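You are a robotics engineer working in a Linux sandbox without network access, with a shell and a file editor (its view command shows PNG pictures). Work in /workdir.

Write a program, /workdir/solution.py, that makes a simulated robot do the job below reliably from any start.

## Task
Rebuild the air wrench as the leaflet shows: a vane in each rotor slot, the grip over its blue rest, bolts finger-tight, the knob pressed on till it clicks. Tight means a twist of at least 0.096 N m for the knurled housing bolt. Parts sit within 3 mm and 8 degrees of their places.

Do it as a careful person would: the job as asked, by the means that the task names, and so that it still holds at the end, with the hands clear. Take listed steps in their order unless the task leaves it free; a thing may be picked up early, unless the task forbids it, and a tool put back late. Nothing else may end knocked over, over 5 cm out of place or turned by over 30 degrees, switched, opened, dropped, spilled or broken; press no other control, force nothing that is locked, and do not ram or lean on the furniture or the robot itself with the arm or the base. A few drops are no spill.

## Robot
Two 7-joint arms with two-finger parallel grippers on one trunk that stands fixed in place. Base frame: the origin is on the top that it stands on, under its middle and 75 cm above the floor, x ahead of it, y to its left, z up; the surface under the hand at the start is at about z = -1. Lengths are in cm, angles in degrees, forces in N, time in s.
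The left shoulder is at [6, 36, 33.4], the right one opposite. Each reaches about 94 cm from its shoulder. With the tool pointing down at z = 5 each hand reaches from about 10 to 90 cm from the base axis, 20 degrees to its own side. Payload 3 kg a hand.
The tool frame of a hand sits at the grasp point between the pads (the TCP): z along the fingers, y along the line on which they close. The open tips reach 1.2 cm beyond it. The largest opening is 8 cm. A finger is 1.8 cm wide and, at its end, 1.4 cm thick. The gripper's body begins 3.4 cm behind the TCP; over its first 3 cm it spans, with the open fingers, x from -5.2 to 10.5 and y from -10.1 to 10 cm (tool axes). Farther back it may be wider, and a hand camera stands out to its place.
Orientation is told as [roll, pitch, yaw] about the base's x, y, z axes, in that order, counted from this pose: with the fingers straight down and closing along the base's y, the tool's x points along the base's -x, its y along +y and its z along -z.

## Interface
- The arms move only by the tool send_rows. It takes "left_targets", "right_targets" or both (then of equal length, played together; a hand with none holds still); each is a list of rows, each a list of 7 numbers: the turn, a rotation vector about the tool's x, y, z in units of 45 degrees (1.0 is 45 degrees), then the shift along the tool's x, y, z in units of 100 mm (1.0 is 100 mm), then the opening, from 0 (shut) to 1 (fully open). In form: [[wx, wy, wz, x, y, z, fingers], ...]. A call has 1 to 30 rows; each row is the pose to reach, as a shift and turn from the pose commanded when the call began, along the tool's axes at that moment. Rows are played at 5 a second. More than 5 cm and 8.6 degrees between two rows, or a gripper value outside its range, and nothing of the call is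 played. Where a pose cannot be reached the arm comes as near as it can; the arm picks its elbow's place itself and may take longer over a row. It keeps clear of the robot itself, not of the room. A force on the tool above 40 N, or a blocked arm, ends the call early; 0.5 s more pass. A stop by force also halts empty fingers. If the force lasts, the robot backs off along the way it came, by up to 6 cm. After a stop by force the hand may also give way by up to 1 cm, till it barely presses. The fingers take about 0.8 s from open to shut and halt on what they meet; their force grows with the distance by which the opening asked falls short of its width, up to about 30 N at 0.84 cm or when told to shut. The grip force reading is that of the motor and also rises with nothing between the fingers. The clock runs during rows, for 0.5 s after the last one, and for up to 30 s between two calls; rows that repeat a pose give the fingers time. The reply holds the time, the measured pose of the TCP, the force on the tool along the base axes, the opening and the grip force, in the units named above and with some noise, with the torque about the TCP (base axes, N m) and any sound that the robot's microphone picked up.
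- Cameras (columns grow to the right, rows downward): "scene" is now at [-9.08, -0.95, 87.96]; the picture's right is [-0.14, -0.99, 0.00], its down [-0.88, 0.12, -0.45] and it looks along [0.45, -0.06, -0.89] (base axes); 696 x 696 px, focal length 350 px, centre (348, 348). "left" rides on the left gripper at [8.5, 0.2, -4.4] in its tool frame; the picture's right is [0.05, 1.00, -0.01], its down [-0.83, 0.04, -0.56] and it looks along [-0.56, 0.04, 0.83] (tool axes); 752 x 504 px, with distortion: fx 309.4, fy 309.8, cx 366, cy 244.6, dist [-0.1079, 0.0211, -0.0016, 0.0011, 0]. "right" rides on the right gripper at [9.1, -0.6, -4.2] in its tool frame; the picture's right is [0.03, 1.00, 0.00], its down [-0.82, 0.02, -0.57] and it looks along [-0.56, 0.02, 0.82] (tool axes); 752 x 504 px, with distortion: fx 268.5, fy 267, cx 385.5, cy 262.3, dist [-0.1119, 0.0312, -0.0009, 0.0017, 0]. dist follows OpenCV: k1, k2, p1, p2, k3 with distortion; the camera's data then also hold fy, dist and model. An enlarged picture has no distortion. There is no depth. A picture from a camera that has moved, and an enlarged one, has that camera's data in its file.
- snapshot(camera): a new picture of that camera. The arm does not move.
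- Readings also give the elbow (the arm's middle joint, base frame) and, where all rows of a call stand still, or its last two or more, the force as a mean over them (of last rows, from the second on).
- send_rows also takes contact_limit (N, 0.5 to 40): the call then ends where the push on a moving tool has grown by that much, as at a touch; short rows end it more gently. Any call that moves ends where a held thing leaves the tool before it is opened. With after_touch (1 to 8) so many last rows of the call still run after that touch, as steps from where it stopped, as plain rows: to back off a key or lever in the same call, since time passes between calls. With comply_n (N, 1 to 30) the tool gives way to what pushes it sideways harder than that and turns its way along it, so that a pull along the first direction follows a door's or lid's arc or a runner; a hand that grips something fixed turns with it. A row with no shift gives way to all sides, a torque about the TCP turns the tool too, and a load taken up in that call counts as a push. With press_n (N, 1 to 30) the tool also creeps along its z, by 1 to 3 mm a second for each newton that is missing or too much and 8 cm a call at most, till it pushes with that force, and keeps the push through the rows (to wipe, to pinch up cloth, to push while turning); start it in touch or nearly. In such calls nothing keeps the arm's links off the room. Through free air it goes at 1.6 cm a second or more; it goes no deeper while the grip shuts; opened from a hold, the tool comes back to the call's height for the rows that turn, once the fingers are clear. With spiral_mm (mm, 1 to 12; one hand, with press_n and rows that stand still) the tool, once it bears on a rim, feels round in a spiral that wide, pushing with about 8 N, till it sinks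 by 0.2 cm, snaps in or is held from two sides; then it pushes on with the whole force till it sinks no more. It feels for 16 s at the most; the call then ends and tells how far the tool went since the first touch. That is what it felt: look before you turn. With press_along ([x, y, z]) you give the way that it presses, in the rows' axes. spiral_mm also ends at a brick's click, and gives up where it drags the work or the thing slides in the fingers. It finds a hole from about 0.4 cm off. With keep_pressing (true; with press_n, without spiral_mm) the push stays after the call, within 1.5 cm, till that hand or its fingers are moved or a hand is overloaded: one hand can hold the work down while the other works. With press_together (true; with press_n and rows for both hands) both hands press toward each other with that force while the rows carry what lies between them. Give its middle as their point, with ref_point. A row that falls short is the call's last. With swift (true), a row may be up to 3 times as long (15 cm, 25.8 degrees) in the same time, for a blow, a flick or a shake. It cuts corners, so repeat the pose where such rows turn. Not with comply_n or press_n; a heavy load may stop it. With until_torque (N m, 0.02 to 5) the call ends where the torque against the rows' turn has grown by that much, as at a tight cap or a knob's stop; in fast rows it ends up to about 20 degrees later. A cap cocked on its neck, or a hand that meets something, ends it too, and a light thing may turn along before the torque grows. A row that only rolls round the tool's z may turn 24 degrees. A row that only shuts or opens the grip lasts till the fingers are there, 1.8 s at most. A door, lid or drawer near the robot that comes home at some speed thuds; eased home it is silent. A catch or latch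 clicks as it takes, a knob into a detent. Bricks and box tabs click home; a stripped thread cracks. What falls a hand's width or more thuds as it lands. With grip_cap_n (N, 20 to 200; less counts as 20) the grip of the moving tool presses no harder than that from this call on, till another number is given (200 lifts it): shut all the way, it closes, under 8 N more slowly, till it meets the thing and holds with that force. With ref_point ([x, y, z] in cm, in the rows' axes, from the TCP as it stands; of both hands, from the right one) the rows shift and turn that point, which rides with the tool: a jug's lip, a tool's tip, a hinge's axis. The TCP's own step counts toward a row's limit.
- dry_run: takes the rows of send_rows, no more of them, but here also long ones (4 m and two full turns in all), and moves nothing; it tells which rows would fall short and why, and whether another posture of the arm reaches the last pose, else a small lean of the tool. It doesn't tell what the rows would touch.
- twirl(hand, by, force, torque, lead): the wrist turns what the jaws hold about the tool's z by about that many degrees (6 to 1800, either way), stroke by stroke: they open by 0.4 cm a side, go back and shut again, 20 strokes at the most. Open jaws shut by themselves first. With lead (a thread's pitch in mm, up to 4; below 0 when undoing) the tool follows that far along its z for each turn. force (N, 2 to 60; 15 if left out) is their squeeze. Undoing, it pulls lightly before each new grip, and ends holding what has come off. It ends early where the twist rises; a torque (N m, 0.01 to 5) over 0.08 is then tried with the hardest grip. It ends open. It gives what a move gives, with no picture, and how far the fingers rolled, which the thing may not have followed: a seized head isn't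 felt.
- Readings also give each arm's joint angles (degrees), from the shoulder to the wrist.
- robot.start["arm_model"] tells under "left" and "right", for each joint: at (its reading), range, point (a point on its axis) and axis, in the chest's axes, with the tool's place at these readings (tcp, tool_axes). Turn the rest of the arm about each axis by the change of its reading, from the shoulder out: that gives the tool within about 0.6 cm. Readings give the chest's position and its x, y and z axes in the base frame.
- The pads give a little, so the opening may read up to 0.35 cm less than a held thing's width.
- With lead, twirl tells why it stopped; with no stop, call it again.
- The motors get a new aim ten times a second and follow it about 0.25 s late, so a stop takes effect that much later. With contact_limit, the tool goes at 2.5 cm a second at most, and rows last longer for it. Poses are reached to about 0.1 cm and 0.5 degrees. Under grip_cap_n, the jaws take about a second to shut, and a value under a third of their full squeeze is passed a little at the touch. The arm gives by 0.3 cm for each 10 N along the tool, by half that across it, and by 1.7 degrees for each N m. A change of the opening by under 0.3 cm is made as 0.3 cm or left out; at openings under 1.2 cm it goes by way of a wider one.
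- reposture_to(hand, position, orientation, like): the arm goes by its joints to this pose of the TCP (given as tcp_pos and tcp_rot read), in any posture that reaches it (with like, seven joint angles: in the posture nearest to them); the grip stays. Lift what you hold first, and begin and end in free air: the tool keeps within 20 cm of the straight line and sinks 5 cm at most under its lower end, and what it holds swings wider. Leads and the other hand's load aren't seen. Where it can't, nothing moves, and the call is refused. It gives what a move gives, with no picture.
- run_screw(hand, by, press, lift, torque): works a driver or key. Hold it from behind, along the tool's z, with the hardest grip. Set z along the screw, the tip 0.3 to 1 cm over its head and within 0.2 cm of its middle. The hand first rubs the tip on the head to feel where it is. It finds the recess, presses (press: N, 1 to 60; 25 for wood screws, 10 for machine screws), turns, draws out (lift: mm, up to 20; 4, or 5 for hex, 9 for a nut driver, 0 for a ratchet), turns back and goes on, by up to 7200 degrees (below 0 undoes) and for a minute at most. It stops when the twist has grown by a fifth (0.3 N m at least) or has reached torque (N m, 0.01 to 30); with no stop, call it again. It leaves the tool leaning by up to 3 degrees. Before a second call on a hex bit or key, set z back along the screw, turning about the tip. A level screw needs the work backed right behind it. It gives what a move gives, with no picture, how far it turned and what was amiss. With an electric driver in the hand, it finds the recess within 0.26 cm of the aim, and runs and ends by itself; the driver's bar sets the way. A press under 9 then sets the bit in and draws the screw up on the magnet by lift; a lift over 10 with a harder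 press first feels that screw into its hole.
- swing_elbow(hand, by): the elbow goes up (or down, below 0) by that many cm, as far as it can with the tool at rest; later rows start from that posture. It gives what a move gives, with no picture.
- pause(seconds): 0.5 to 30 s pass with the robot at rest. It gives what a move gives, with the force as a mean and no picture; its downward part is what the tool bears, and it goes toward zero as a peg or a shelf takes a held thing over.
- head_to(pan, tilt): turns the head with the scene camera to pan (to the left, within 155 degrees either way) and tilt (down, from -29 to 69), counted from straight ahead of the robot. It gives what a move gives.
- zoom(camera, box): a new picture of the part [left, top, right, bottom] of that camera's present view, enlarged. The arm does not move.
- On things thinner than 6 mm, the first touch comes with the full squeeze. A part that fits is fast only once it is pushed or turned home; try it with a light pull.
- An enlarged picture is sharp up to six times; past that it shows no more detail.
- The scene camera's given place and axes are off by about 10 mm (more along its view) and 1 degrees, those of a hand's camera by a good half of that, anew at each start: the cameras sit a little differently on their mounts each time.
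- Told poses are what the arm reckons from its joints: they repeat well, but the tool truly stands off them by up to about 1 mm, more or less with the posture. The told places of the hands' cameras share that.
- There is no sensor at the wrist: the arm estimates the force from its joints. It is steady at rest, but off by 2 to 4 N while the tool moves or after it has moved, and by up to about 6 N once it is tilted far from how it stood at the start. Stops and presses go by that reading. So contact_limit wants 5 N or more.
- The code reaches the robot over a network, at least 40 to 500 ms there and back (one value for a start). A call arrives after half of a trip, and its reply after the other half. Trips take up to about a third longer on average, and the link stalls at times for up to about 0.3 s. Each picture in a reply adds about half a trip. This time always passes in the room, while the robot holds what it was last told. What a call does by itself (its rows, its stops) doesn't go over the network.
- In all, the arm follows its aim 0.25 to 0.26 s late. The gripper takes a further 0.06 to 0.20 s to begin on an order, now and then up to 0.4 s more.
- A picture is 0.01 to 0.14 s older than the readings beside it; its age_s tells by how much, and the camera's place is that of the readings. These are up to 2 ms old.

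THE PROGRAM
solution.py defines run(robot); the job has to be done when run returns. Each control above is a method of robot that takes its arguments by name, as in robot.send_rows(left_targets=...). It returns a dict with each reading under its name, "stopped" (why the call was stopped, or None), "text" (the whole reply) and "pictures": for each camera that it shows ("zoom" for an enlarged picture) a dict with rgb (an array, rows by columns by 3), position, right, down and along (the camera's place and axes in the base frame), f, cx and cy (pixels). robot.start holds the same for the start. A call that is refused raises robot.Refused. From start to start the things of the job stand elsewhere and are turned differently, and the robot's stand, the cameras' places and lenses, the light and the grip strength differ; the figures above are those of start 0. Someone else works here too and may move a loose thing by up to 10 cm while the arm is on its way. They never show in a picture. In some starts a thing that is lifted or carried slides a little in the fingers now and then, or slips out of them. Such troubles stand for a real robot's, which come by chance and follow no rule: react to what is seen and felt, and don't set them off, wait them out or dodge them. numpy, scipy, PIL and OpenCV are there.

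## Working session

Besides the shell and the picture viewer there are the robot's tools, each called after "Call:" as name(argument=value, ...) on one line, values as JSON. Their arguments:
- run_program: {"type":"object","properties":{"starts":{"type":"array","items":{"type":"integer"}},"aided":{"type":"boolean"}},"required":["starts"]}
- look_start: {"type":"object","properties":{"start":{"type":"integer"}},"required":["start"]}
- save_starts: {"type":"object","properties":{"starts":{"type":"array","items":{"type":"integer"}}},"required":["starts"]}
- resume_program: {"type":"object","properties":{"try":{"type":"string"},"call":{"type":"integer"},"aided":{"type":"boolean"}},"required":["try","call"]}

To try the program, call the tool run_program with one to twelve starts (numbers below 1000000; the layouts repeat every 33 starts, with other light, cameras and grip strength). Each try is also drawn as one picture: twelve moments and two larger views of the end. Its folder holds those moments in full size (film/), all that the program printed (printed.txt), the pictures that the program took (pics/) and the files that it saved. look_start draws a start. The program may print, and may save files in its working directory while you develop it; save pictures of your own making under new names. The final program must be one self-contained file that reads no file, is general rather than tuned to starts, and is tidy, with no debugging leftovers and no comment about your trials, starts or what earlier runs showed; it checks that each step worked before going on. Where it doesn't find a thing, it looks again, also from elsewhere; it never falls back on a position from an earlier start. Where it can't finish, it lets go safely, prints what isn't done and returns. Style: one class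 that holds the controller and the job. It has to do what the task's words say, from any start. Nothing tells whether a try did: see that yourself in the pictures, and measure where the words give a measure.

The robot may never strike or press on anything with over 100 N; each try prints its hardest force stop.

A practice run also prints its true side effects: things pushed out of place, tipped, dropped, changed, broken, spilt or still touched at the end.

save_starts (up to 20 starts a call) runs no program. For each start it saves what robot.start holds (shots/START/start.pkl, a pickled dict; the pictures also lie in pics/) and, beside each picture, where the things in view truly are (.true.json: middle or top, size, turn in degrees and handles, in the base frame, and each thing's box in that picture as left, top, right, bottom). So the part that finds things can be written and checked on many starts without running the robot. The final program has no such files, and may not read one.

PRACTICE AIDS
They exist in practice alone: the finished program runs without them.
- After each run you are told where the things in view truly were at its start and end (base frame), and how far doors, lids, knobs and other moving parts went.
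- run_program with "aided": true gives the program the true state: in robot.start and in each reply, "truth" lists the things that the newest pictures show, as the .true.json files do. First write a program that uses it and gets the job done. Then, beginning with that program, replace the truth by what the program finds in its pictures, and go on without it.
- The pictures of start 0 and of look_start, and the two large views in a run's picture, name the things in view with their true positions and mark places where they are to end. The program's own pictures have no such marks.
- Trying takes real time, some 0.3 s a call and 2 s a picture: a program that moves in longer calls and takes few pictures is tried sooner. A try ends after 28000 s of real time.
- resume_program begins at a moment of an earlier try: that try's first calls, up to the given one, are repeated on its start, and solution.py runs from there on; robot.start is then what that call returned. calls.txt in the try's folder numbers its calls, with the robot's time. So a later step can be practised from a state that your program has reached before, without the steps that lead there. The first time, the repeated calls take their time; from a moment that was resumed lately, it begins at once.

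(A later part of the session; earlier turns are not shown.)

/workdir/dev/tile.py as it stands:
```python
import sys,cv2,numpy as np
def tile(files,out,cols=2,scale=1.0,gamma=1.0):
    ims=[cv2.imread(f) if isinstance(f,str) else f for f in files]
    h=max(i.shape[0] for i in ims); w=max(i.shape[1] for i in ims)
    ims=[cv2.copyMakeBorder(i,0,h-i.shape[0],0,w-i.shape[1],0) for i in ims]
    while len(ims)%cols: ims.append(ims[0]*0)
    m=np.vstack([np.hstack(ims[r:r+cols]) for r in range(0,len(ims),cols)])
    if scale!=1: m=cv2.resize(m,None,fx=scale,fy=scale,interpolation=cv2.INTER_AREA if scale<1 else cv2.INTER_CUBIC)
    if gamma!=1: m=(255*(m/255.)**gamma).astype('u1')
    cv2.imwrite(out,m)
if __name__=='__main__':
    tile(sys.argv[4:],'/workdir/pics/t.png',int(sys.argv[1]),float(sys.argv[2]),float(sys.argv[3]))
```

```bash
cd /workdir; sed -n 331,640p src/e_job.py; cat dev/hooks.py
```

```text
        kind, released = part.kind, part.pose
        part.pose = seat
        views, hiders, _ = self.look_at_work(hand, part)
        if kind is VANE:
            return self.measure_vane(views, hiders, part)
        starts = [raised(seat, height) for height in np.arange(0, max(released[2, 3] - seat[2, 3], 0) + 0.6, 0.4)]
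        best_fit(views, part, starts, loose(part, (0, 0, 0.2), 0.7) if kind in (PIN, BOLT) else loose(part, 0.2, 3), hiders)
        if part.support < 0.2 or colour_share(views[:1], kind, part.pose) < 0.05:
            self.lose(part, 'is not at its seat')
        x, y, z = middle(part) - middle(make_part(kind, seat))
        seated = np.hypot(x, y) < 0.45 and z < 0.16 and lean_of(part.pose) < (6 if kind in (KNOB, PIN) else 3)
        if seated and kind not in (*THIN, ROTOR):
            part.pose = pose(*middle(part)[:2], seat[2, 3], yaw_of(part.pose))
        return seated

    def measure_vane(self, views, hiders, vane):
        """A vane in its seat shows only by its colour, in the slot's mouth and neither above nor beside it."""
        seat = vane.pose
        mouth, above, beside = ([coloured(view, apply(seat, lattice(np.arange(-4, 5) / 10, y, z)), 'orange') for view in views]
                                for y, z in ((np.arange(-3, 4) / 15, 4.3), ((-0.1, 0.1), 5.1), ((-0.55, 0.55), 4.4)))
        if min(above) > 0.45:
            best_fit(views, vane, [raised(seat, height) for height in np.arange(0.8, 4, 0.4)], loose(vane, 0.1, 3), hiders)
            if vane.support > 0.3 and colour_share(views, VANE, vane.pose) > 0.7:
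                return False
        vane.pose = seat
        if max(mouth) < 0.2 or min(beside) > 0.45:
            self.lose(vane, 'is not in its slot')
        return True

    def square_up(self):
        """Pinches the cylinder and the rear plate into line, so that the housing can pass over them."""
        cylinder, rear = (next(p for p in self.placed if p.kind is kind) for kind in (CYLINDER, REAR))
        for _ in range(3):
            if norm((apply(cylinder.pose, (0, 0, 4.4)) - rear.pose[:3, 3])[:2]) < 0.06:
                return
            pinches = [(hand, self.nose.pose @ pose(z=5.1, yaw=yaw)) for hand in self.hands for yaw in (0, 180)]
            hand, H = min(pinches, key=lambda pinch: strain(*pinch) + (pinch[0].post is not None))
            self.watch(self.other(hand))
            if self.travel(hand, raised(H, 5), gap=7.2) and self.move(hand, H, pace=0.5, contact_limit=TOUCH):
                self.steady(hand, H, H[:3, 3])
                self.move(hand, hand.aim, gap=0)
            self.move(hand, hand.aim, gap=7.2)
            self.move(hand, raised(hand.aim, 7), pace=1)
            views, hiders, _ = self.look_at_work(hand, rear)
            fit(views, [cylinder], [loose(cylinder, (0.3, 0.3, 0), 0)], 0.4, hiders)

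    def roomy_spots(self, part):
        """Places on the bench with room for a hand all round, the best first."""
        taken = self.relief([part], [make_part(HOUSING, self.nose.pose)])[0] > self.bench + 0.2
        room = cv2.distanceTransform((~taken).astype(np.uint8), cv2.DIST_L2, 5) * MAP_CELL
        spots = lattice(np.arange(24, 59, 2.0), np.arange(-46, 47, 2.0), self.bench)
        reach = np.array([norm((spots - hand.shoulder)[:, :2], axis=1) for hand in self.hands])
        costs = abs(reach - np.clip(reach, 38, 58)) / 3 + norm(spots - middle(part), axis=1) / 15
        costs += np.maximum(13 - room[map_cells(spots)], 0) + 99 * (room[map_cells(spots)] < (11 if part.kind is HOUSING else 6))
        best = []
        for _ in range(3):
            best.append(spots[costs.min(0).argmin()])
            costs[costs.min(1).argmin()] += 4
            costs += 50 * (norm(spots - best[-1], axis=1) < 12)
        return best

    def ease(self, part, relief):
        """The cost of the easiest way to bring a part over the wrench."""
        return min([99] + [way.cost for way in self.options(part, raised(self.nose.pose, 9), relief)[:1]])

    def can_be_taken(self, part, without):
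        relief = narrowly(self.relief([part, *without]))
        return any(np.isfinite(self.awkwardness(part.pose @ G, relief, g.opening, 0.3)[0]).any() for g, G in holds(part, finely=True))

    def set_aside(self, part):
        """Moves a part to a spot from where it is easy to take. Tells whether there was a way."""
        kind, relief = part.kind, self.relief([part], [make_part(HOUSING, self.nose.pose)])
        wobbly = kind in THIN or (kind is ROTOR and has_fallen(part))
        for rest in [*kind.rests[int(wobbly):1], *(kind.brinks or kind.rests[1:2])]:
            centre = apply(rest, kind.shape.skin.mean(0)) * (1, 1, 0)
            for spot in self.roomy_spots(part):
                goals = [pose(*spot, a) @ pose(*-centre) @ rest for a in range(0, 360, 45)]
                if kind is HOUSING or lean_of(rest) > 45:
                    goals.sort(key=lambda T: self.ease(make_part(kind, T), relief))
                for goal in goals[:4]:
                    way = self.pick_up(part, [goal])
                    if way:
                        self.set_down(way.hand, goal @ way.spin @ inv(way.hand.load.pose))
                        self.tried_ways = []
                        return True
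        return False

    def set_down(self, hand, H):
        if not self.travel(hand, raised(H, 3 + hand.load.sag)):
            raise LookupError(f'the {hand.load.part.kind.name} could not be set down')
        self.push(hand, raised(H, -0.6), 8 if hand.load.sag else 4, 0.3)
        self.let_go(hand)

    def drags(self, part):
        """Strokes of a fingertip that bears on a part and draws it toward open ground: hand, gap, start and shift, the best first."""
        relief, points = narrowly(self.relief([part])), skin(part)
        own = np.full(MAP_SIZE, -WALL, np.float32)
        stamp(own, points)
        own = cv2.morphologyEx(own, cv2.MORPH_CLOSE, np.ones((3, 3)))
        tall = np.maximum(relief[0] - self.bench - 1, 0).clip(0, 8)
        crowding = sum(cv2.GaussianBlur(grow(tall, reach / MAP_CELL), (0, 0), reach / MAP_CELL) for reach in (1, 3))
        targets = thinned(points * (1, 1, 0), 0.6 if part.kind in THIN else 1.5)
        turns = np.array([pose(yaw=yaw_of(self.nose.pose) + a, pitch=tilt) @ pose(x - np.clip(tilt / 20, -0.9, 0.9), 0, 1.2)
                          for a in range(0, 360, 15) for tilt in (0, -10, 10, -20, 20, 35, 50) for x in ((0,) if tilt else (-0.5, 0.5))])
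        found = []
        for gap, aside in ((0, -0.9), (0, 0.9), (4, -2.7), (4, 2.7), (8, -5), (8, 5)):
            starts = (np.array([pose(*target) for target in targets])[:, None] @ turns @ pose(y=aside)).reshape(-1, 4, 4)
            tips = apply(starts, [(0, -aside, -1.2)])[:, 0]
            starts = raised(starts, shortfall(own, starts, finger_points(gap)[::3]))
            free = shortfall(relief[0], starts, np.vstack([finger_points(gap)[::7], PALM_POINTS[::5]])) < 0
            starts, tips = starts[free], tips[free]
            costs = np.array([strain(hand, starts) for hand in self.hands]) + norm((tips - points.mean(0))[:, :2], axis=1)
            order = np.argsort(costs.min(0))[:np.isfinite(costs).any(0).sum()]
            order = order[np.unique(np.geomspace(1, len(order) + 1, 150, endpoint=False).astype(int) - 1)] if len(order) else order
            starts, tips = starts[order], tips[order]
            costs = self.awkwardness(starts, relief, gap, 0)[0] / 3 + norm((tips - points.mean(0))[:, :2], axis=1) / 2
            for heading in yaw_of(self.nose.pose) + np.arange(0, 360, 22.5):
                alive = np.flatnonzero(np.isfinite(costs).any(0))
                for length in np.arange(0.7, 8, 0.7):
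                    shift = np.array([*polar(length, heading), 0])
                    alive = alive[hand_shortfalls(relief[:2], pose(*shift) @ starts[alive], gap)[0] < 0]
                    if not len(alive):
                        break
                    blocked = sum(other.kind.shape.has(apply(inv(other.pose), points + shift + (0, 0, 0.2))).mean()
                                  for other in self.known() if other is not part)
                    total = costs[:, alive] + crowding[map_cells(points + shift)].mean() + 12 * blocked - min(length, 3)
                    h, k = np.unravel_index(total.argmin(), total.shape)
                    found.append((total[h, k], self.hands[h], gap, starts[alive[k]], shift))
                    if blocked > 0.4:
                        break
        return [stroke[1:] for stroke in sorted(found, key=lambda stroke: stroke[0])]

    def drag_out(self, part):
        """Draws a part that cannot be gripped to where there is more room. It then has to be found anew."""
        for hand, gap, start, shift in self.drags(part)[:60]:
            self.park(self.other(hand))
            if self.travel(hand, raised(start, 3), gap) and self.in_reach(hand, [start, pose(*shift) @ start]):
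                if self.move(hand, raised(start, 0.4), pace=0.5, contact_limit=TOUCH):
                    self.push(hand, raised(start, -0.5), 3, 0.1)
                    pressed = raised(hand.aim, -DRAG * GIVE)
                    self.move(hand, pressed)
                    self.move(hand, pose(*shift) @ pressed, pace=0.25, contact_limit=2 * TOUCH)
                    part.pose = pose(*shift) @ part.pose
                self.move(hand, raised(hand.aim, 1), raised(hand.aim, 6), pace=1)
                self.lose(part, 'has been drawn into the open')

    def make_room(self):
        """Moves away the parts that would be hard to get at once the wrench has grown."""
        stack, wrench = make_part(CYLINDER, raised(self.nose.pose, 2.2)), make_part(HOUSING, raised(self.nose.pose, 1))
        left = sorted(self.spare, key=lambda p: norm(middle(p) - middle(stack)))
        gone = []
        for number, kind in list(enumerate(ORDER))[len(self.placed):]:
            for part in [p for p in left if p.kind is kind and all(p is not g for g in gone)][:1]:
                gone.append(part)
                if number > len(self.placed) and kind not in THIN and norm(middle(part) - middle(stack)) < 30:
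                    relief = self.relief(gone, [wrench if kind in (COVER, KNOB) else stack])
                    if self.ease(part, relief) > 6:
                        self.set_aside(part)

    def fetch(self, kind):
        """Takes up a part of this kind, if need be after moving it or its neighbours."""
        self.look_for([kind], all_over=True)
        path = self.way_in(kind)
        for _ in range(4):
            parts = sorted((p for p in self.spare if p.kind is kind), key=lambda p: norm(middle(p) - path[0][:3, 3]))
            for part in parts:
                if has_fallen(part) and len(self.tried_ways) > 3:
                    self.tried_ways = []
                    self.drag_out(part)
                way = self.pick_up(part, path)
                if way:
                    return way
            near = sorted((p for p in self.spare if p.buried < self.bench), key=lambda p: norm(middle(p) - middle(parts[0])))
            near = [p for p in near if norm(middle(p) - middle(parts[0])) < 20]
            helpful = [p for p in near if self.can_be_taken(parts[0], [p])] or near * self.can_be_taken(parts[0], near)
            if not any(self.set_aside(p) for p in helpful):
                self.drag_out(parts[0])
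                if not any(self.set_aside(p) for p in near):
                    break
        raise LookupError(f'there is no way to take the {kind.name}')

    # ------------------------------------------------------------ the job

    def drive_home(self, hand, part):
        """Presses a part at its seat as far as it needs it. Tells whether it sits."""
        kind = part.kind
        press_fit = kind in (PIN, KNOB) or not self.placed
        for force in (26, 32, 36) if press_fit else (0, 14, 24, 32):
            if force:
                self.press(hand, part, self.way_in(kind)[-1], force)
            if self.measure_seated(hand, part, self.way_in(kind)[-1]) and (self.clicked or kind is not KNOB):
                self.spare = [p for p in self.spare if p is not part]
                self.placed.append(part)
                return True
        return False

    def second_look(self, part):
        """Looks again, from another side, at a part that was last known at its seat. Tells whether it sits."""
        seat = self.way_in(part.kind)[-1]
        hand = min(self.hands, key=lambda hand: norm(hand.shoulder - seat[:3, 3]))
        self.watch(self.other(hand))
        yaws = wrist_state(hand, seat)[2] + self.parking + np.array([0, -40, 40, -80])
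        self.go_to_first(hand, [self.viewpoint(hand, apply(seat, (0, 0, part.kind.height)), yaw, 56, 17) for yaw in yaws])
        self.measure_seated(hand, part, seat)
        if part.kind in self.missing():
            self.spare.append(part)
        return lean_of(part.pose) < 12 and self.drive_home(hand, part)

    def install(self, kind):
        part, self.at_seat = self.at_seat, None
        if part and self.second_look(part):
            return
        if kind is HOUSING:
            self.square_up()
        way = self.fetch(kind)
        hand, part, self.clicked = way.hand, way.hand.load.part, False
        self.insert(way)
        if not self.drive_home(hand, part):
            raise LookupError(f'the {kind.name} does not sit right')
        self.at_seat = None

    def tighten(self, bolt):
        """Runs a bolt down, with the fingers above the cover's hub. Then it turns it on with a deep grip until it bears the twist."""
        head, cover_top = apply(bolt.pose, (0, 0, 8.9)), self.nose.pose[2, 3] + 7.2
        x, y, _ = head - self.nose.pose[:3, 3]
        pinches = [(hand, pose(*head[:2], cover_top + 1.45, np.degrees(np.arctan2(y, x)) + a)) for hand in self.hands for a in (0, 180)]
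        hand, deep = min(pinches, key=lambda pinch: 4 * strain(*pinch) + (pinch[0].post is not None))
        self.watch(self.other(hand))

        def go_to(H):
            if not self.travel(hand, raised(H, 3), gap=2.4) or not self.move(hand, H, pace=0.5, contact_limit=TOUCH):
                raise LookupError('the fingers did not get to the bolt')
            self.steady(hand, H, head)

        for _ in range(5):
            go_to(raised(deep, 1.2))
            self.reading = self.robot.twirl(hand=hand.name, by=1100, force=15, lead=BOLT_LEAD)
            hand.aim, hand.gap = self.measured(hand), 2.4
            if self.reading['stopped']:
                break
        go_to(deep)
        stops = 0
        for _ in range(8):
            self.move(hand, deep @ pose(yaw=25))
            self.move(hand, hand.aim, gap=0)
            self.send(hand, [deep @ pose(yaw=a) for a in range(23, -26, -2)], until_torque=BOLT_TWIST)
            stops = stops + 1 if 'torque' in (self.reading['stopped'] or '') else 0
            self.move(hand, hand.aim, gap=2.4)
            if stops == 2:
                break
        self.move(hand, raised(deep, 3), raised(deep, 6), pace=1.5)
        if not self.measure_seated(hand, bolt, pose(*head[:2], cover_top - 8)) or stops < 2:
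            raise LookupError('a bolt is not tight')
        self.tight.append(bolt)

    def withdraw(self):
        """Empties the hands, lifts them clear and parks them in an easy posture."""
        for hand in self.hands:
            hand.aim = self.measured(hand)
            if hand.load:
                H, taken = hand.load.home @ inv(hand.load.pose), hand.load.taken
                self.set_down(hand, taken if abs(H - taken)[2].max() < 0.2 else H)
            elif hand.post is None:
                self.move(hand, raised(hand.aim, 5), pace=1)
        for hand in sorted(self.hands, key=lambda hand: hand.post is None):
            self.park(hand, unwind=True)

    def persist(self, step, *arguments):
        """Tries a step again and again, each time from a fresh posture and in another way."""
        self.tried_ways, troubles = [], []
        for self.parking in PARKING:
            try:
                if troubles:
                    self.withdraw()
                if troubles and self.holders:
                    self.take_stock(self.overview())
                return step(*arguments)
            except (LookupError, self.robot.Refused) as trouble:
                troubles.append(trouble)
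        raise RuntimeError(troubles[-1])

    def work(self):
        if self.nose is None:
            self.persist(self.get_to_know_the_bench)
        for kind in ORDER[len(self.placed):]:
            if not self.placed or kind is HOUSING:
                self.persist(self.make_room)
            for bolt in self.placed[-3:] if kind is KNOB else []:
                self.persist(self.tighten, bolt)
            self.persist(self.install, kind)
        for hand in self.hands:
            self.park(hand)

    def give_up(self, trouble):
        steps = [f'fit the {kind.name}' for kind in ORDER[len(self.placed):]] + ['tighten a bolt'] * (3 - len(self.tight))
        print(f'Stopped: {trouble}. Not done: {", ".join(steps) or "park the arms"}.')
        try:
            self.persist(self.withdraw)
        except RuntimeError as second_trouble:
            print(f'The arms are not parked: {second_trouble}.')


def run(robot):
    mechanic = Mechanic(robot)
    try:
        mechanic.work()
    except RuntimeError as trouble:
        mechanic.give_up(trouble)


# ================= development hooks
import pickle as _pk, time as _time, traceback as _tb, base64 as _b64, zlib as _zl
_LOG = []; _ST = Record(n=0, m=None, t0=_time.time(), truth={}, depth=0)
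def log(*a):
    m = _ST.m
    with open('log.txt', 'a') as f: f.write(f"[{_ST.n} {m.reading.get('clock', 0) if m else 0:.0f}s] " + ' '.join(str(x) for x in a) + '\n')
def fm(T, n=2):
    return '(' + ','.join(f'{x:.{n}f}' for x in T[:3, 3]) + f'|y{yaw_of(T):.1f} l{lean_of(T):.1f})'
def fd(T):
    return '(' + ','.join(f'{x:.2f}' for x in T[:3, 3]) + '|' + ','.join(f'{x:.1f}' for x in turn_of(T)) + ')'
class _Robot:
    def __init__(s, r): s.r = r; s.start = r.start; s.Refused = r.Refused
    def __getattr__(s, name):
        def call(**k):
            try: out = getattr(s.r, name)(**k)
            except s.r.Refused as e: log('REFUSED', name, e); raise
            _ST.n += 1
            opts = {a: b for a, b in k.items() if 'targets' not in a}
            h = k.get('hand') or ('left' if 'left_targets' in k else 'right')
            if name == 'dry_run':
                if 'every row is in' not in out['text']: log('  dry', h, out['text'][:200].replace('\n', ' '))
            elif name != 'zoom':
                extra = {a: b for a, b in out.items() if not a.startswith(('left_', 'right_', 'chest', 'head', 'text', 'pictures', 'clock', 'truth', 'stopped')) and 'joints allow' not in a and 'times' not in a and 'stops so' not in a}
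                if out['stopped'] or extra or name not in ('send_rows', 'pause', 'head_to') or set(opts) - {'contact_limit', 'pan', 'tilt', 'seconds'}:
                    log('  ', name, h, opts, out.get(h + '_tcp_pos'), 'F', out.get(h + '_ft_force'), 'gap', out.get(h + '_finger_gap'), str(out['stopped'])[:110], str(extra)[:400] if extra else '')
            for t in out.get('truth') or []: _ST.truth[t['name'], tuple(t['centre'])] = t
            return out
        return call
def _draw(view, parts, hiders=()):
    im = (255 * (view.rgb[..., ::-1] / 255.) ** .75).astype('u1').copy()
    for k, part in enumerate(parts):
        P, _ = seen_edges(part.kind.shape, part.pose, eye_of(view)[:3, 3], [h for h in hiders if h is not part]); P = P[P[:, 2] > part.buried]
        for p in project(view, P):
            if abs(p).max() < 1e4: cv2.circle(im, tuple(int(c) for c in np.round(p * 16)), 14, (0, 255, 0) if k == len(parts) - 1 else (255, 0, 255), -1, cv2.LINE_AA, 4)
    return im
def _save(name, views, parts, hiders=()):
    cv2.imwrite(f'o{_ST.n:04d}_{name.replace(" ", "")}.jpg', np.hstack([cv2.copyMakeBorder(_draw(v, parts, hiders), 0, max(len(w.rgb) for w in views) - len(v.rgb), 0, 0, 0) for v in views]), [cv2.IMWRITE_JPEG_QUALITY, 88])
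def _pp(p): return dict(kind=p.kind.name, pose=p.pose, buried=p.buried, rest={k: v for k, v in vars(p).items() if k not in ('kind', 'pose', 'buried')})
def _vv(v): return dict(png=cv2.imencode('.png', v.rgb)[1], f=v.f, centre=v.centre, told=v.told.pose, mount=v.mount.pose)
def _wrap(owner, name, before=None, after=None):
    g = globals()
    old = getattr(owner, name, None) if owner else g.get(name)
    if old is None: return
    def new(*a, **k):
        b = before(*a, **k) if before else None
        r = old(*a, **k)
        if after: after(r, b, *a, **k)
        return r
    setattr(owner, name, new) if owner else g.__setitem__(name, new)
def _stray_after(r, b, views, masks, kind, bench, lik):
    log('find_stray', kind.name, ' '.join(f'{fm(p.pose, 1)}{p.score:.2f}' for p in r), f'{_time.process_time() - b:.0f}s'); _save('stray', views, r)
    _pk.dump(([_vv(v) for v in views], [np.packbits(m) for m in masks], [kind.name], bench, _state(_ST.m, False)), open(f'g{_ST.n:04d}.pkl', 'wb'))
_wrap(None, 'find_stray', before=lambda *a: _time.process_time(), after=_stray_after)
def _parts_after(r, b, views, masks, wanted, bench, fallen=None):
    fallen = fallen and _pp(fallen)
    log('find_parts', len(wanted), fallen and fallen['kind'], ' '.join(f'{p.kind.name[:3]}{fm(p.pose, 1)}{p.score:.2f}' for p in r)); _save('find', views, r)
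    _pk.dump(([_vv(v) for v in views], [np.packbits(m) for m in masks], [k.name for k in wanted], bench, fallen), open(f'f{_ST.n:04d}.pkl', 'wb'))
_wrap(None, 'find_parts', after=_parts_after)
_wrap(Mechanic, 'calibrate', after=lambda r, b, s, h: log('calibrated', h.name, fd(h.mount.pose), 'nose', fm(s.nose.pose, 3), round(s.nose.support, 2)))
_wrap(Mechanic, '__init__', after=lambda r, b, s, robot: setattr(_ST, 'm', s))
def _dump(m): _pk.dump(_state(m), open(f's{len(m.placed):02d}_{m.reading["clock"]:.1f}.pkl', 'wb'))
_wrap(Mechanic, 'install', before=lambda s, k: (log('=====', k.name, len(s.placed), 'wall', round(_time.time() - _ST.t0)), _dump(s)))
_wrap(Mechanic, 'plan', after=lambda w, b, s, p, g: log('plan', p.kind.name, fm(p.pose), *((w.hand.name, f'cost {w.cost:.1f} w{w.grip.width} pick', fm(w.pick, 1), 'put', fm(w.put, 1), f'lift {w.lift:.2f}') if w else ['NONE'])))
_wrap(Mechanic, 'photo', after=lambda v, b, s, h, p: setattr(_ST, 'views', [*getattr(_ST, 'views', []), v][-2:]))
_wrap(Mechanic, 'look_closely', before=lambda s, h, p: p.pose, after=lambda r, b, s, h, p: (log('close', r, fm(p.pose), 'chg', fd(inv(b) @ p.pose), f'sup {p.support:.2f}'), _save('close' + p.kind.name, _ST.views, [p]), _pk.dump(([_vv(v) for v in _ST.views], _pp(p), b), open(f'c{_ST.n:04d}.pkl', 'wb'))))
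def _work_after(r, b, s, h, p):
    _ST.work = r; _ST.shift = [round(norm((inv(t) @ v.told.pose)[:3, 3]), 2) for v, t in zip(r[0], _ST.tolds[-2:])]
    _pk.dump(dict(views=[dict(_vv(v), raw=t) for v, t in zip(r[0], _ST.tolds[-2:])], hiders=[_pp(x) for x in r[1]], H=r[2]), open(f'w{_ST.n:04d}.pkl', 'wb'))
_ST.tolds = []
_wrap(Mechanic, 'enlarged', after=lambda v, *a: _ST.tolds.append(v.told.pose))
_wrap(Mechanic, 'look_at_work', after=_work_after)
_wrap(Mechanic, 'measure_load', before=lambda s, h, **k: h.load.pose, after=lambda r, b, s, h, **k: (log('show' if k else 'load', 'ok' if r else 'SLID', fd(inv(b) @ h.load.pose), f'sup {h.load.part.support:.2f}'), _save('load' + h.load.part.kind.name, _ST.work[0], [*s.landmarks(), h.load.part], _ST.work[1])))
_wrap(Mechanic, 'measure_seated', after=lambda r, b, s, h, p, seat: (log('SEATED' if r else 'NOT SEATED', p.kind.name, fd(inv(seat) @ p.pose), 'in nose', fm(inv(s.nose.pose) @ p.pose), f'sup {p.support:.2f}'), _save('seat' + p.kind.name, _ST.work[0], [*s.landmarks(), p], _ST.work[1])))
_wrap(Mechanic, 'let_go', before=lambda s, h, *a: log('let go at', fm(inv(s.nose.pose) @ s.measured(h) @ h.load.pose), 'F', s.reading[h.name + '_ft_force']))
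_ST.trace = []
_wrap(Mechanic, 'send', after=lambda r, b, s, h, poses, **k: _ST.trace.append((h.aim, s.measured(h), s.reading[h.name + '_ft_force'])))
def _push_after(r, b, s, h, goal, force, *a, **k):
    off = h.load.pose if h.load else pose(z=-1.2)
    log(f'  push {force}N left {r:.2f}:', ' '.join('%.2f/%.0f' % ((inv(s.nose.pose) @ m @ off)[2, 3], (m[2, 3] - a[2, 3]) / GIVE) for k, (a, m, f) in enumerate(_ST.trace) if k in (0, len(_ST.trace) - 1) or m[2, 3] - a[2, 3] > 2.5 * GIVE), 'xy', (inv(s.nose.pose) @ s.measured(h) @ off)[:2, 3].round(2), 'F', np.round(max((f for a, m, f in _ST.trace), key=norm, default=0)))
_wrap(Mechanic, 'push', before=lambda *a, **k: _ST.trace.clear(), after=_push_after)
def _noisy(name):
    old = getattr(Mechanic, name)
    def new(*a):
        try: return old(*a)
        except LookupError as e: log('TROUBLE', repr(e), *([] if type(e) is LookupError else [_tb.format_exc()])); raise
    setattr(Mechanic, name, new)
for _n in ('install', 'make_room', 'tighten', 'get_to_know_the_bench', 'withdraw'): _noisy(_n)
_wrap(Mechanic, 'tighten', before=lambda s, b: (log('===== tighten wall', round(_time.time() - _ST.t0)), _dump(s)))
_wrap(Mechanic, 'make_room', before=lambda s: (log('===== make room'), _dump(s)))
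_wrap(Mechanic, 'set_aside', before=lambda s, p: log('ASIDE', p.kind.name))
_wrap(None, 'fit', after=lambda r, b, views, parts, *a: setattr(_ST, 'fitted', parts))
_wrap(Mechanic, 'still_there', after=lambda r, b, s, h, p: (log('still', r, fd(inv(p.pose) @ _ST.fitted[0].pose), f'sup {_ST.fitted[0].support:.2f}'), _save('still' + p.kind.name, _ST.views[-1:], _ST.fitted)))
_wrap(Mechanic, 'square_up', after=lambda r, b, s: log('squared', *[p.kind.name[:3] + fm(inv(s.nose.pose) @ p.pose) for p in s.placed if p.kind in KEYED]))
_wrap(Mechanic, 'scan_spot', before=lambda s, spot, kinds: log('NOTE scan', np.round(spot), [k.name for k in s.missing() if k in kinds]))
_wrap(Mechanic, 'second_look', before=lambda s, p: log('NOTE second look'))
_wrap(Mechanic, 'drags', after=lambda r, b, s, p: log('NOTE drags', len(r), apply(inv(s.nose.pose) @ p.pose, [(0, 0, 0), (0, 0, p.kind.height)]).round(1).tolist(), *[(h.name, g, fm(inv(s.nose.pose) @ S), (v @ s.nose.pose[:3, :3]).round(1).tolist()) for h, g, S, v in r[:1]]))
#MORE
def _state(m, full=True):
    if getattr(_ST, 'first', None) is None and m.first_view: _ST.first = dict(_vv(m.first_view), png=cv2.imencode('.jpg', m.first_view.rgb, [cv2.IMWRITE_JPEG_QUALITY, 80])[1])
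    return dict(first=getattr(_ST, 'first', None) if full else None, lost=[_pp(p) for p in m.lost], bench=m.bench, leaflet=m.leaflet, wood=m.wood.astype('f2'), nose=_pp(m.nose), spare=[_pp(p) for p in m.spare], placed=[_pp(p) for p in m.placed], n=_ST.n, furniture=[_pp(p) for p in m.holders],
                cams=[{k: ({a: (b.shape if a == 'rgb' else b) for a, b in v.items()} if k == 'lens' else v) for k, v in vars(h).items()} for h in (*m.hands, m.head)])
def _restore(robot, blob):
    d = _pk.loads(_zl.decompress(_b64.b64decode(blob))); m = Mechanic.__new__(Mechanic); m.robot = robot; _ST.m = m
    K = {k.name: k for k in (*ORDER, NOSE, RACK, BLOCK)}
    mk = lambda p: Record(kind=K[p['kind']], pose=p['pose'], buried=p['buried'], **p['rest'])
    m.bench, m.leaflet, m.wood, m.nose = d['bench'], d['leaflet'], d['wood'].astype(float), mk(d['nose'])
    m.spare, m.placed = [mk(p) for p in d['spare']], [mk(p) for p in d['placed']]
    m.clicked = False; m.parking = 20; m.at_seat = None; v = d.get('first'); m.first_view = v and make_view(cv2.imdecode(v['png'], 1), v['f'], v['centre'], v['told'], Record(pose=v['mount'])); m.lost, m.tight, m.tried_ways, m.tried_posts = [], [], [], []; m.refuted = []; m.lost = [mk(p) for p in d.get('lost', [])]
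    m.holders = [mk(p) for p in d.get('furniture', [])]
    if not m.holders:
        m.holders = [make_part(k, m.nose.pose @ pose(x, y, -NOSE_HEIGHT)) for k, x, y in ((RACK, -7, -11.95), (BLOCK, 22, -11))]
        x, y, _ = apply(inv(m.nose.pose), m.wood).T; m.wood = m.wood[(y > -7) | (y < -16)]
    cams = [Record(**c) for c in d['cams']]
    for c in cams: c.lens['rgb'] = np.zeros(c.lens['rgb'], 'u1')
    m.hands, m.head = cams[:2], cams[2]; _ST.n = d['n']; m.reading = {}; m.reading = robot.pause(seconds=0.5)
    return m
```

```bash
cd /workdir/dev; cat lib.py; cat tr at; cat t32.py; cat build.py; cat x8.py x9.py
```

```text
import glob,pickle,json,time,sys
_src=''.join(open(f).read() for f in sorted(glob.glob('/workdir/src/[a-y]_*.py'))); open('/tmp/all.py','w').write(_src); exec(compile(_src,'/tmp/all.py','exec'))
from tile import tile
def load(name,mount=None):
    d=pickle.load(open(name+'.pkl','rb')); p=d['pic']; rgb=cv2.imread(name+'.png')[...,::-1].copy()
    return make_view(rgb,p['f'],(p['cx']-.5,p['cy']-.5),camera_pose(p),mount or Record(pose=np.eye(4)))
def truth(i):
    out=[]
    for f in sorted(glob.glob(f'/workdir/shots/{i}/pics/*.true.json')):
        d=json.load(open(f))
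        for t in (d if isinstance(d,list) else d.get('things',d)):
            if not any(t['centre']==o['centre'] for o in out): out.append(t)
    return out
def survey(i):
    v=stitch([load(f'/workdir/runs/007_start{i}/t{j}{k}') for j in range(2) for k in range(4)])
    h,w=v.rgb.shape[:2]; v.grey=np.median(v.rgb[h//4:h*3//4,w//4:w*3//4].reshape(-1,3),0); return v
def draw(view,parts,hiders=(),im=None,col=(0,255,0),label=False):
    if im is None: im=(255*(view.rgb[...,::-1]/255.)**.75).astype('u1').copy()
    for part in parts:
        P,_=seen_edges(part.kind.shape,part.pose,eye_of(view)[:3,3],[h for h in hiders if h is not part]); P=P[P[:,2]>part.buried]
        for p in project(view,P):
            if abs(p).max()<1e4: cv2.circle(im,tuple(int(c) for c in np.round(p*16)),12,col,-1,cv2.LINE_AA,4)
        if label: cv2.putText(im,f'{part.kind.name[:3]}{part.score:.2f}',tuple(int(c) for c in project(view,part.pose[:3,3])),0,.5,(0,255,255),1,cv2.LINE_AA)
    return im
def zooms(run): return sorted(glob.glob(f'/workdir/runs/{run}/pics/*_zoom.png'),key=lambda f:int(f.split('/')[-1].split('_')[0]))
def pic(f,mount=None):
    p=json.load(open(f[:-4]+'.json')); rgb=cv2.imread(f)[...,::-1].copy()
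    return make_view(rgb,p['f'],(p['cx']-.5,p['cy']-.5),camera_pose(p),mount or Record(pose=np.eye(4)))
def unv(d): return make_view(cv2.imdecode(d['png'],1),d['f'],d['centre'],d['told'],Record(pose=d['mount']))
KINDS={k.name:k for k in (*ORDER,NOSE,FINGER,PALM,RACK,BLOCK)}
def fm(T, n=2): return '(' + ','.join(f'{x:.{n}f}' for x in T[:3, 3]) + f'|y{yaw_of(T):.1f} l{lean_of(T):.1f})'
def fd(T): return '(' + ','.join(f'{x:.2f}' for x in T[:3, 3]) + '|' + ','.join(f'{x:.1f}' for x in turn_of(T)) + ')'
def unp(p): return Record(kind=KINDS[p['kind']],pose=p['pose'],buried=p['buried'],**p['rest'])
def work(f,raw=False):
    d=pickle.load(open(f,'rb')); vs=[unv(v) for v in d['views']]; hs=[unp(p) for p in d['hiders']]
    if raw:
        for v,w in zip(vs,d['views']): v.told.pose=w['raw']
    return vs,hs,d['H']
def found(f):
    vs,ms,wanted,bench,fallen=pickle.load(open(f,'rb')); vs=[unv(v) for v in vs]
    return vs,[np.unpackbits(m)[:v.rgb[...,0].size].reshape(v.rgb.shape[:2])>0 for m,v in zip(ms,vs)],[KINDS[k] for k in wanted],bench,fallen

def shrink(v,P,n=55):
    k=min(1,n*apply(inv(eye_of(v)),P)[2]/v.f); w=make_view(cv2.resize(v.rgb,None,fx=k,fy=k,interpolation=cv2.INTER_AREA),v.f*k,(v.centre+.5)*k-.5,v.told.pose,v.mount); return w
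def mech(f):
    d=f if isinstance(f,dict) else pickle.load(open(sorted(glob.glob(f))[0],'rb')); m=Mechanic.__new__(Mechanic)
    m.bench, m.leaflet, m.wood, m.nose = d['bench'], d['leaflet'], d['wood'].astype(float), unp(d['nose'])
    m.spare, m.placed = [unp(p) for p in d['spare']], [unp(p) for p in d['placed']]
    m.holders=[unp(p) for p in d.get('furniture',[])]; m.refuted=[]; m.tried_posts=[]; m.tried_ways=[]; m.lost=[unp(p) for p in d.get('lost',[])]
    if not m.holders:
        m.holders = [make_part(k, m.nose.pose @ pose(x, y, -NOSE_HEIGHT)) for k, x, y in ((RACK, -7, -11.95), (BLOCK, 22, -11))]
        x, y, _ = apply(inv(m.nose.pose), m.wood).T; m.wood = m.wood[(y > -7) | (y < -16)]
    cams = [Record(**c) for c in d['cams']]; m.hands, m.head = cams[:2], cams[2]; return m
def opts(m,part,goal,n=4,relief=None):
    t=time.time(); o=m.options(part,goal,relief or m.relief([part])); print(part.kind.name,len(o),'options %.1fs'%(time.time()-t))
    for w in o[:n]: print('  ',w.hand.name, f'cost {w.cost:.1f} w{w.grip.width} pick', fm(w.pick, 1), 'put', fm(w.put, 1), f'lift {w.lift:.2f}')
    return o
def mapim(m,part=None,H=None,gap=4):
    r=m.relief([part])[0]; im=cv2.applyColorMap(np.clip((r-m.bench)*16,0,255).astype('u1'),cv2.COLORMAP_JET)
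    if part is not None: im[map_cells(apply(part.pose,part.kind.shape.edges[:,:3]))]=255
    if H is not None: im[map_cells(apply(H,np.vstack([PALM_POINTS[PALM_POINTS[:,2]<11],finger_points(gap)])))]=(255,0,255)
    return im[::-1,::-1][90:600,180:1020]

def stray(m,vs,kind):
    """runs scan_spot on stored views; returns the best candidate whatever its score"""
    g=globals(); old=g['find_stray']; out=[]
    def fs(*a): r=old(*a); out.extend(r); return []
    g['find_stray']=fs; m.two_views=lambda *a:vs; m.missing=lambda:[kind]
    try: m.scan_spot((0,0),[kind])
    finally: g['find_stray']=old
    return out
#!/usr/bin/env python3
"""tr RUNPREFIX: per step, the sequence of troubles"""
import sys,glob,re,itertools
for d in sorted(glob.glob(f'/workdir/runs/{sys.argv[1]}*'),key=lambda d:int(d.split('start')[-1])):
    steps={}; step='init'; L=open(d+'/log.txt').read().splitlines()
    for l in L:
        if '=====' in l: w=l.split('=====')[1].split('wall')[0].split(); step=w[0][:4]+(w[-1] if w[-1].isdigit() else '')
        n=l[1:].split()[0] if l.startswith('[') else ''
        e=None
        if 'INJECTED' in l: e='INJ'+re.search(r'\(.*?\|',l)[0][:-1]+')'
        elif 'held thing left' in l: e='SLIP'
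        elif 'passed its limit' in l: e='F'+re.search(r'limit at (\d+)',l)[1]
        elif 'ASIDE' in l: e='aside-'+l.split('ASIDE ')[1][:4]
        elif 'NOTE scan' in l: e='scan'
        elif 'NOT SEATED' in l and 'housing' not in l: e='unseated'
        elif 'TROUBLE' in l:
            e=next((v for k,v in {'not in the fingers':'lost','drawn into':'drag','not where':'refuted','been moved':'moved','get round':'blocked','no way':'noway','not go in':'noentry','not at its seat':'notatseat','sit right':'nosit','made out':'unclear','cannot carry':'posture','did not get to':'noreach','set down':'nosetdown','its slot':'noslot'}.items() if k in l),l[-60:])
        elif l.startswith('RuntimeError'): e='FAIL '+l[14:]
        if e: steps.setdefault(step,[]).append((e,n))
    print('##',d.split('/')[-1],step,L[-1])
    for s,v in steps.items():
        print('  ',s,'@'+v[0][1],' '.join(k+(f'*{c}' if (c:=len(list(g)))>1 else '') for k,g in itertools.groupby(e for e,_ in v))[:420])
#!/bin/bash
# at run call nlines [width]
./lg $1 ${4:-175} | grep -v find_parts | awk -v c=$2 '{n=substr($1,2)+0} n>=c{f=1} f' | sed 's/stopped in row [0-9]* ([a-z]* hand): //; s/the force on the tool //; s/  */ /g' | head -$3
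from lib import *
m=mech('../runs/037_start19/s03_66*'); p=[p for p in m.spare if p.kind is ROTOR][0]
o=m.options(p,m.way_in(ROTOR)[-1],m.relief([p])); print(len(o)); seen=[]
for w in o:
    if not any(w.hand is s.hand and alike(w.pick,s.pick) for s in seen):
        seen.append(w); print(w.hand.name,'%.1f'%w.cost,w.grip.width,fm(w.pick,1),fm(w.put,1),np.round(wrist_state(w.hand,w.pick)),w.pick[:3,2].round(2))
d=pickle.load(open('../shots/0/start.pkl','rb')); print(json.dumps(d['arm_model']['right'])[:1500])
"""build.py [test file|-] [state pkl] ; build.py final"""
import sys,glob,zlib,base64
s=''.join(open(f).read() for f in sorted(glob.glob('/workdir/src/*_*.py')))
if sys.argv[1:2]!=['final']:
    s+=open('/workdir/dev/hooks.py').read()
    blob=base64.b64encode(zlib.compress(open(sys.argv[2],'rb').read())) if len(sys.argv)>2 else None
    s+=f'_BLOB={blob!r}\n'+(open(sys.argv[1]).read() if sys.argv[1:] and sys.argv[1]!='-' else 'def _test(m): m.work()\n')
    s+='''
def run(robot):
    robot = _Robot(robot)
    try: _test(_restore(robot, _BLOB) if _BLOB else Mechanic(robot))
    except Exception: log(_tb.format_exc()); print('EXC')
    log('END wall', round(_time.time() - _ST.t0), 'cpu', round(_time.process_time()))
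'''
compile(s,'s','exec'); open('/workdir/solution.py','w').write(s); print(len(s.splitlines()),'lines')
def _test(m):
    global PARKING
    PARKING = PARKING[:6]
    m.persist(m.install, ORDER[len(m.placed)])
def _test(m):
    done = set(); old = Mechanic.show; rng = None
    def show(s, hand, H):
        nonlocal rng
        seed = int(abs(s.robot.start['left_tcp_pos'][0]) * 100) + _SALT
        rng = rng or np.random.default_rng(seed)
        n = len(s.placed)
        if n not in done and (n + seed) % 3 == 0:
            done.add(n)
            W = [hand.aim, *s.routes(hand, hand.aim, H, s.relief([hand.load.part]), hand.load)[0]]
            if s.in_reach(hand, W[1:]):
                P = [between(a, b, t) for a, b in zip(W, W[1:]) for t in np.linspace(0, 1, int(max(norm((a - b)[:3, 3]) / 3.5, norm(turn_of(inv(a) @ b)) / 8)) + 2)[1:]]
                k = int(rng.uniform(0, 0.8) * len(P))
                s.move(hand, *P[:k + 1])
                s.send(hand, [P[k]])
                rows = s.rows(hand, [P[min(k + j, len(P) - 1)] for j in (1, 2, 3, 3)])
                for r in list(rows.values())[0][1:]: r[6] = min(1, (hand.load.grip.width + 1.5) / 8)
                s.reading = s.robot.send_rows(**rows); hand.aim = s.measured(hand)
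                log('NOTE INJECTED DROP', hand.load.part.kind.name, fm(inv(s.nose.pose) @ hand.aim @ hand.load.pose, 1))
                s.move(hand, hand.aim, gap=0); s.check_grip(hand)
        return old(s, hand, H)
    Mechanic.show = show
    m.work()
_SALT = 0
```

```bash
cd /workdir/dev; ./tr 037 | cut -c1-420
```

```text
## 037_start5 hous13 [2459 4672s] END wall 7488 cpu 2164
   pin1 @193 INJ(1.6,-2.7,1.5) lost notatseat scan drag F40 scan aside-pin
   fron2 @518 unseated
   cyli4 @593 refuted INJ(-10.6,1.7,7.9) lost
   vane7 @822 INJ(-3.5,-8.5,0.8) lost scan*2
   vane10 @1065 INJ(-3.3,-2.8,7.2) lost scan drag scan aside-vane aside-knob aside-vane drag scan aside-vane
   bear12 @1451 noreach refuted unseated*2
   hous13 @1614 INJ(22.6,2.4,6.1) lost scan F40 F53 drag scan drag scan aside-hous drag scan drag scan drag scan drag scan aside-hous F40 drag scan aside-hous F40 drag scan aside-hous drag scan aside-hous drag scan aside-hous aside-knob aside-hous aside-knob aside-hous aside-knob aside-hous aside-knob noway aside-hous aside-knob aside-hous aside-knob aside-hous aside-knob aside-hous aside-knob noway aside-hous drag F
## 037_start9 cove14 [2204 3884s] END wall 5985 cpu 1467
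   fron2 @239 INJ(-14.3,4.6,3.2) lost
   cyli4 @411 moved
   vane5 @517 INJ(3.0,-5.7,5.0) lost scan*2 refuted
   vane8 @789 INJ(-2.3,-2.0,8.0) lost noslot scan*2
   vane9 @927 aside-vane F40
   vane10 @1024 aside-vane
   rear11 @1136 INJ(-27.7,-8.8,-2.1) lost
   bear12 @1253 unseated*2
   cove14 @1365 INJ(1.0,4.5,8.3) lost scan*2 drag scan*2 drag scan*2 drag scan*2 aside-cove drag scan*2 drag scan*2 drag scan*2 drag scan*2 drag scan aside-cove drag scan*16 drag scan*2 drag scan*2 drag scan*2 drag FAIL the cover has been drawn into the open
## 037_start13 pin1 [2087 4015s] END wall 14542 cpu 10036
   pin1 @170 INJ(11.1,-4.6,1.4) lost scan aside-pin SLIP lost scan aside-pin aside-knob aside-pin aside-knob aside-pin aside-knob aside-pin aside-knob noway aside-pin aside-knob aside-pin aside-knob aside-pin aside-knob aside-pin aside-knob noway aside-pin aside-knob aside-pin aside-knob aside-pin aside-knob aside-pin aside-knob noway aside-pin aside-knob aside-pin aside-knob aside-pin aside-knob aside-pin aside-knob
## 037_start14 fron2 [1633 3464s] END wall 4576 cpu 1205
   fron2 @256 INJ(-2.8,-8.3,3.5) lost scan*3 aside-fron aside-roto aside-fron drag scan refuted scan*7 aside-fron aside-cyli aside-fron drag scan aside-fron drag scan aside-fron aside-bear aside-fron drag scan*19 aside-fron drag scan*18 refuted scan*6 aside-fron refuted scan*8 aside-fron drag scan aside-fron drag scan*2 aside-fron drag scan aside-fron drag refuted FAIL the front plate is not where it was
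## 037_start16 hous13 [1722 3266s] END wall 4729 cpu 1108
   bear0 @113 INJ(-2.8,-0.8,3.2) lost
   fron2 @293 unseated F51
   roto3 @327 INJ(-0.0,0.0,6.5) lost
   vane6 @485 INJ(-0.0,-6.8,3.0) lost scan*2
   vane9 @709 INJ(-3.5,-3.0,6.4) lost scan drag scan drag scan*2 aside-vane
   vane10 @996 aside-vane
   bear12 @1156 INJ(-4.7,-8.6,7.2) lost
   hous13 @1247 blocked*9 posture blocked SLIP lost scan*2 drag scan*2 aside-hous aside-cove SLIP lost FAIL the cover is not in the fingers
## 037_start17 bear0 [1321 2702s] END wall 3176 cpu 620
   bear0 @133 INJ(-2.3,2.9,1.5) lost notatseat scan*5 unseated*3 nosit unseated*4 nosit unseated F40 unseated*2 F43 unseated nosit unseated drag scan*82 FAIL a bearing cannot be found
## 037_start18 fron2 [631 1346s] END wall 1910 cpu 446
   make @100 aside-roto
   fron2 @315 INJ(-1.7,0.4,7.8) lost notatseat drag*9 F40 drag*3 FAIL the front plate has been drawn into the open
## 037_start19 roto3 [1316 2042s] END wall 2999 cpu 549
   make @99 aside-knob blocked aside-knob
   bear0 @186 INJ(-5.4,-0.6,3.5) lost scan
   fron2 @395 F40
   roto3 @410 aside-roto aside-hous aside-roto drag scan*2 INJ(10.6,6.1,5.2) lost aside-roto noentry SLIP lost noentry*2 nosetdown*8 FAIL the rotor could not be set down
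```

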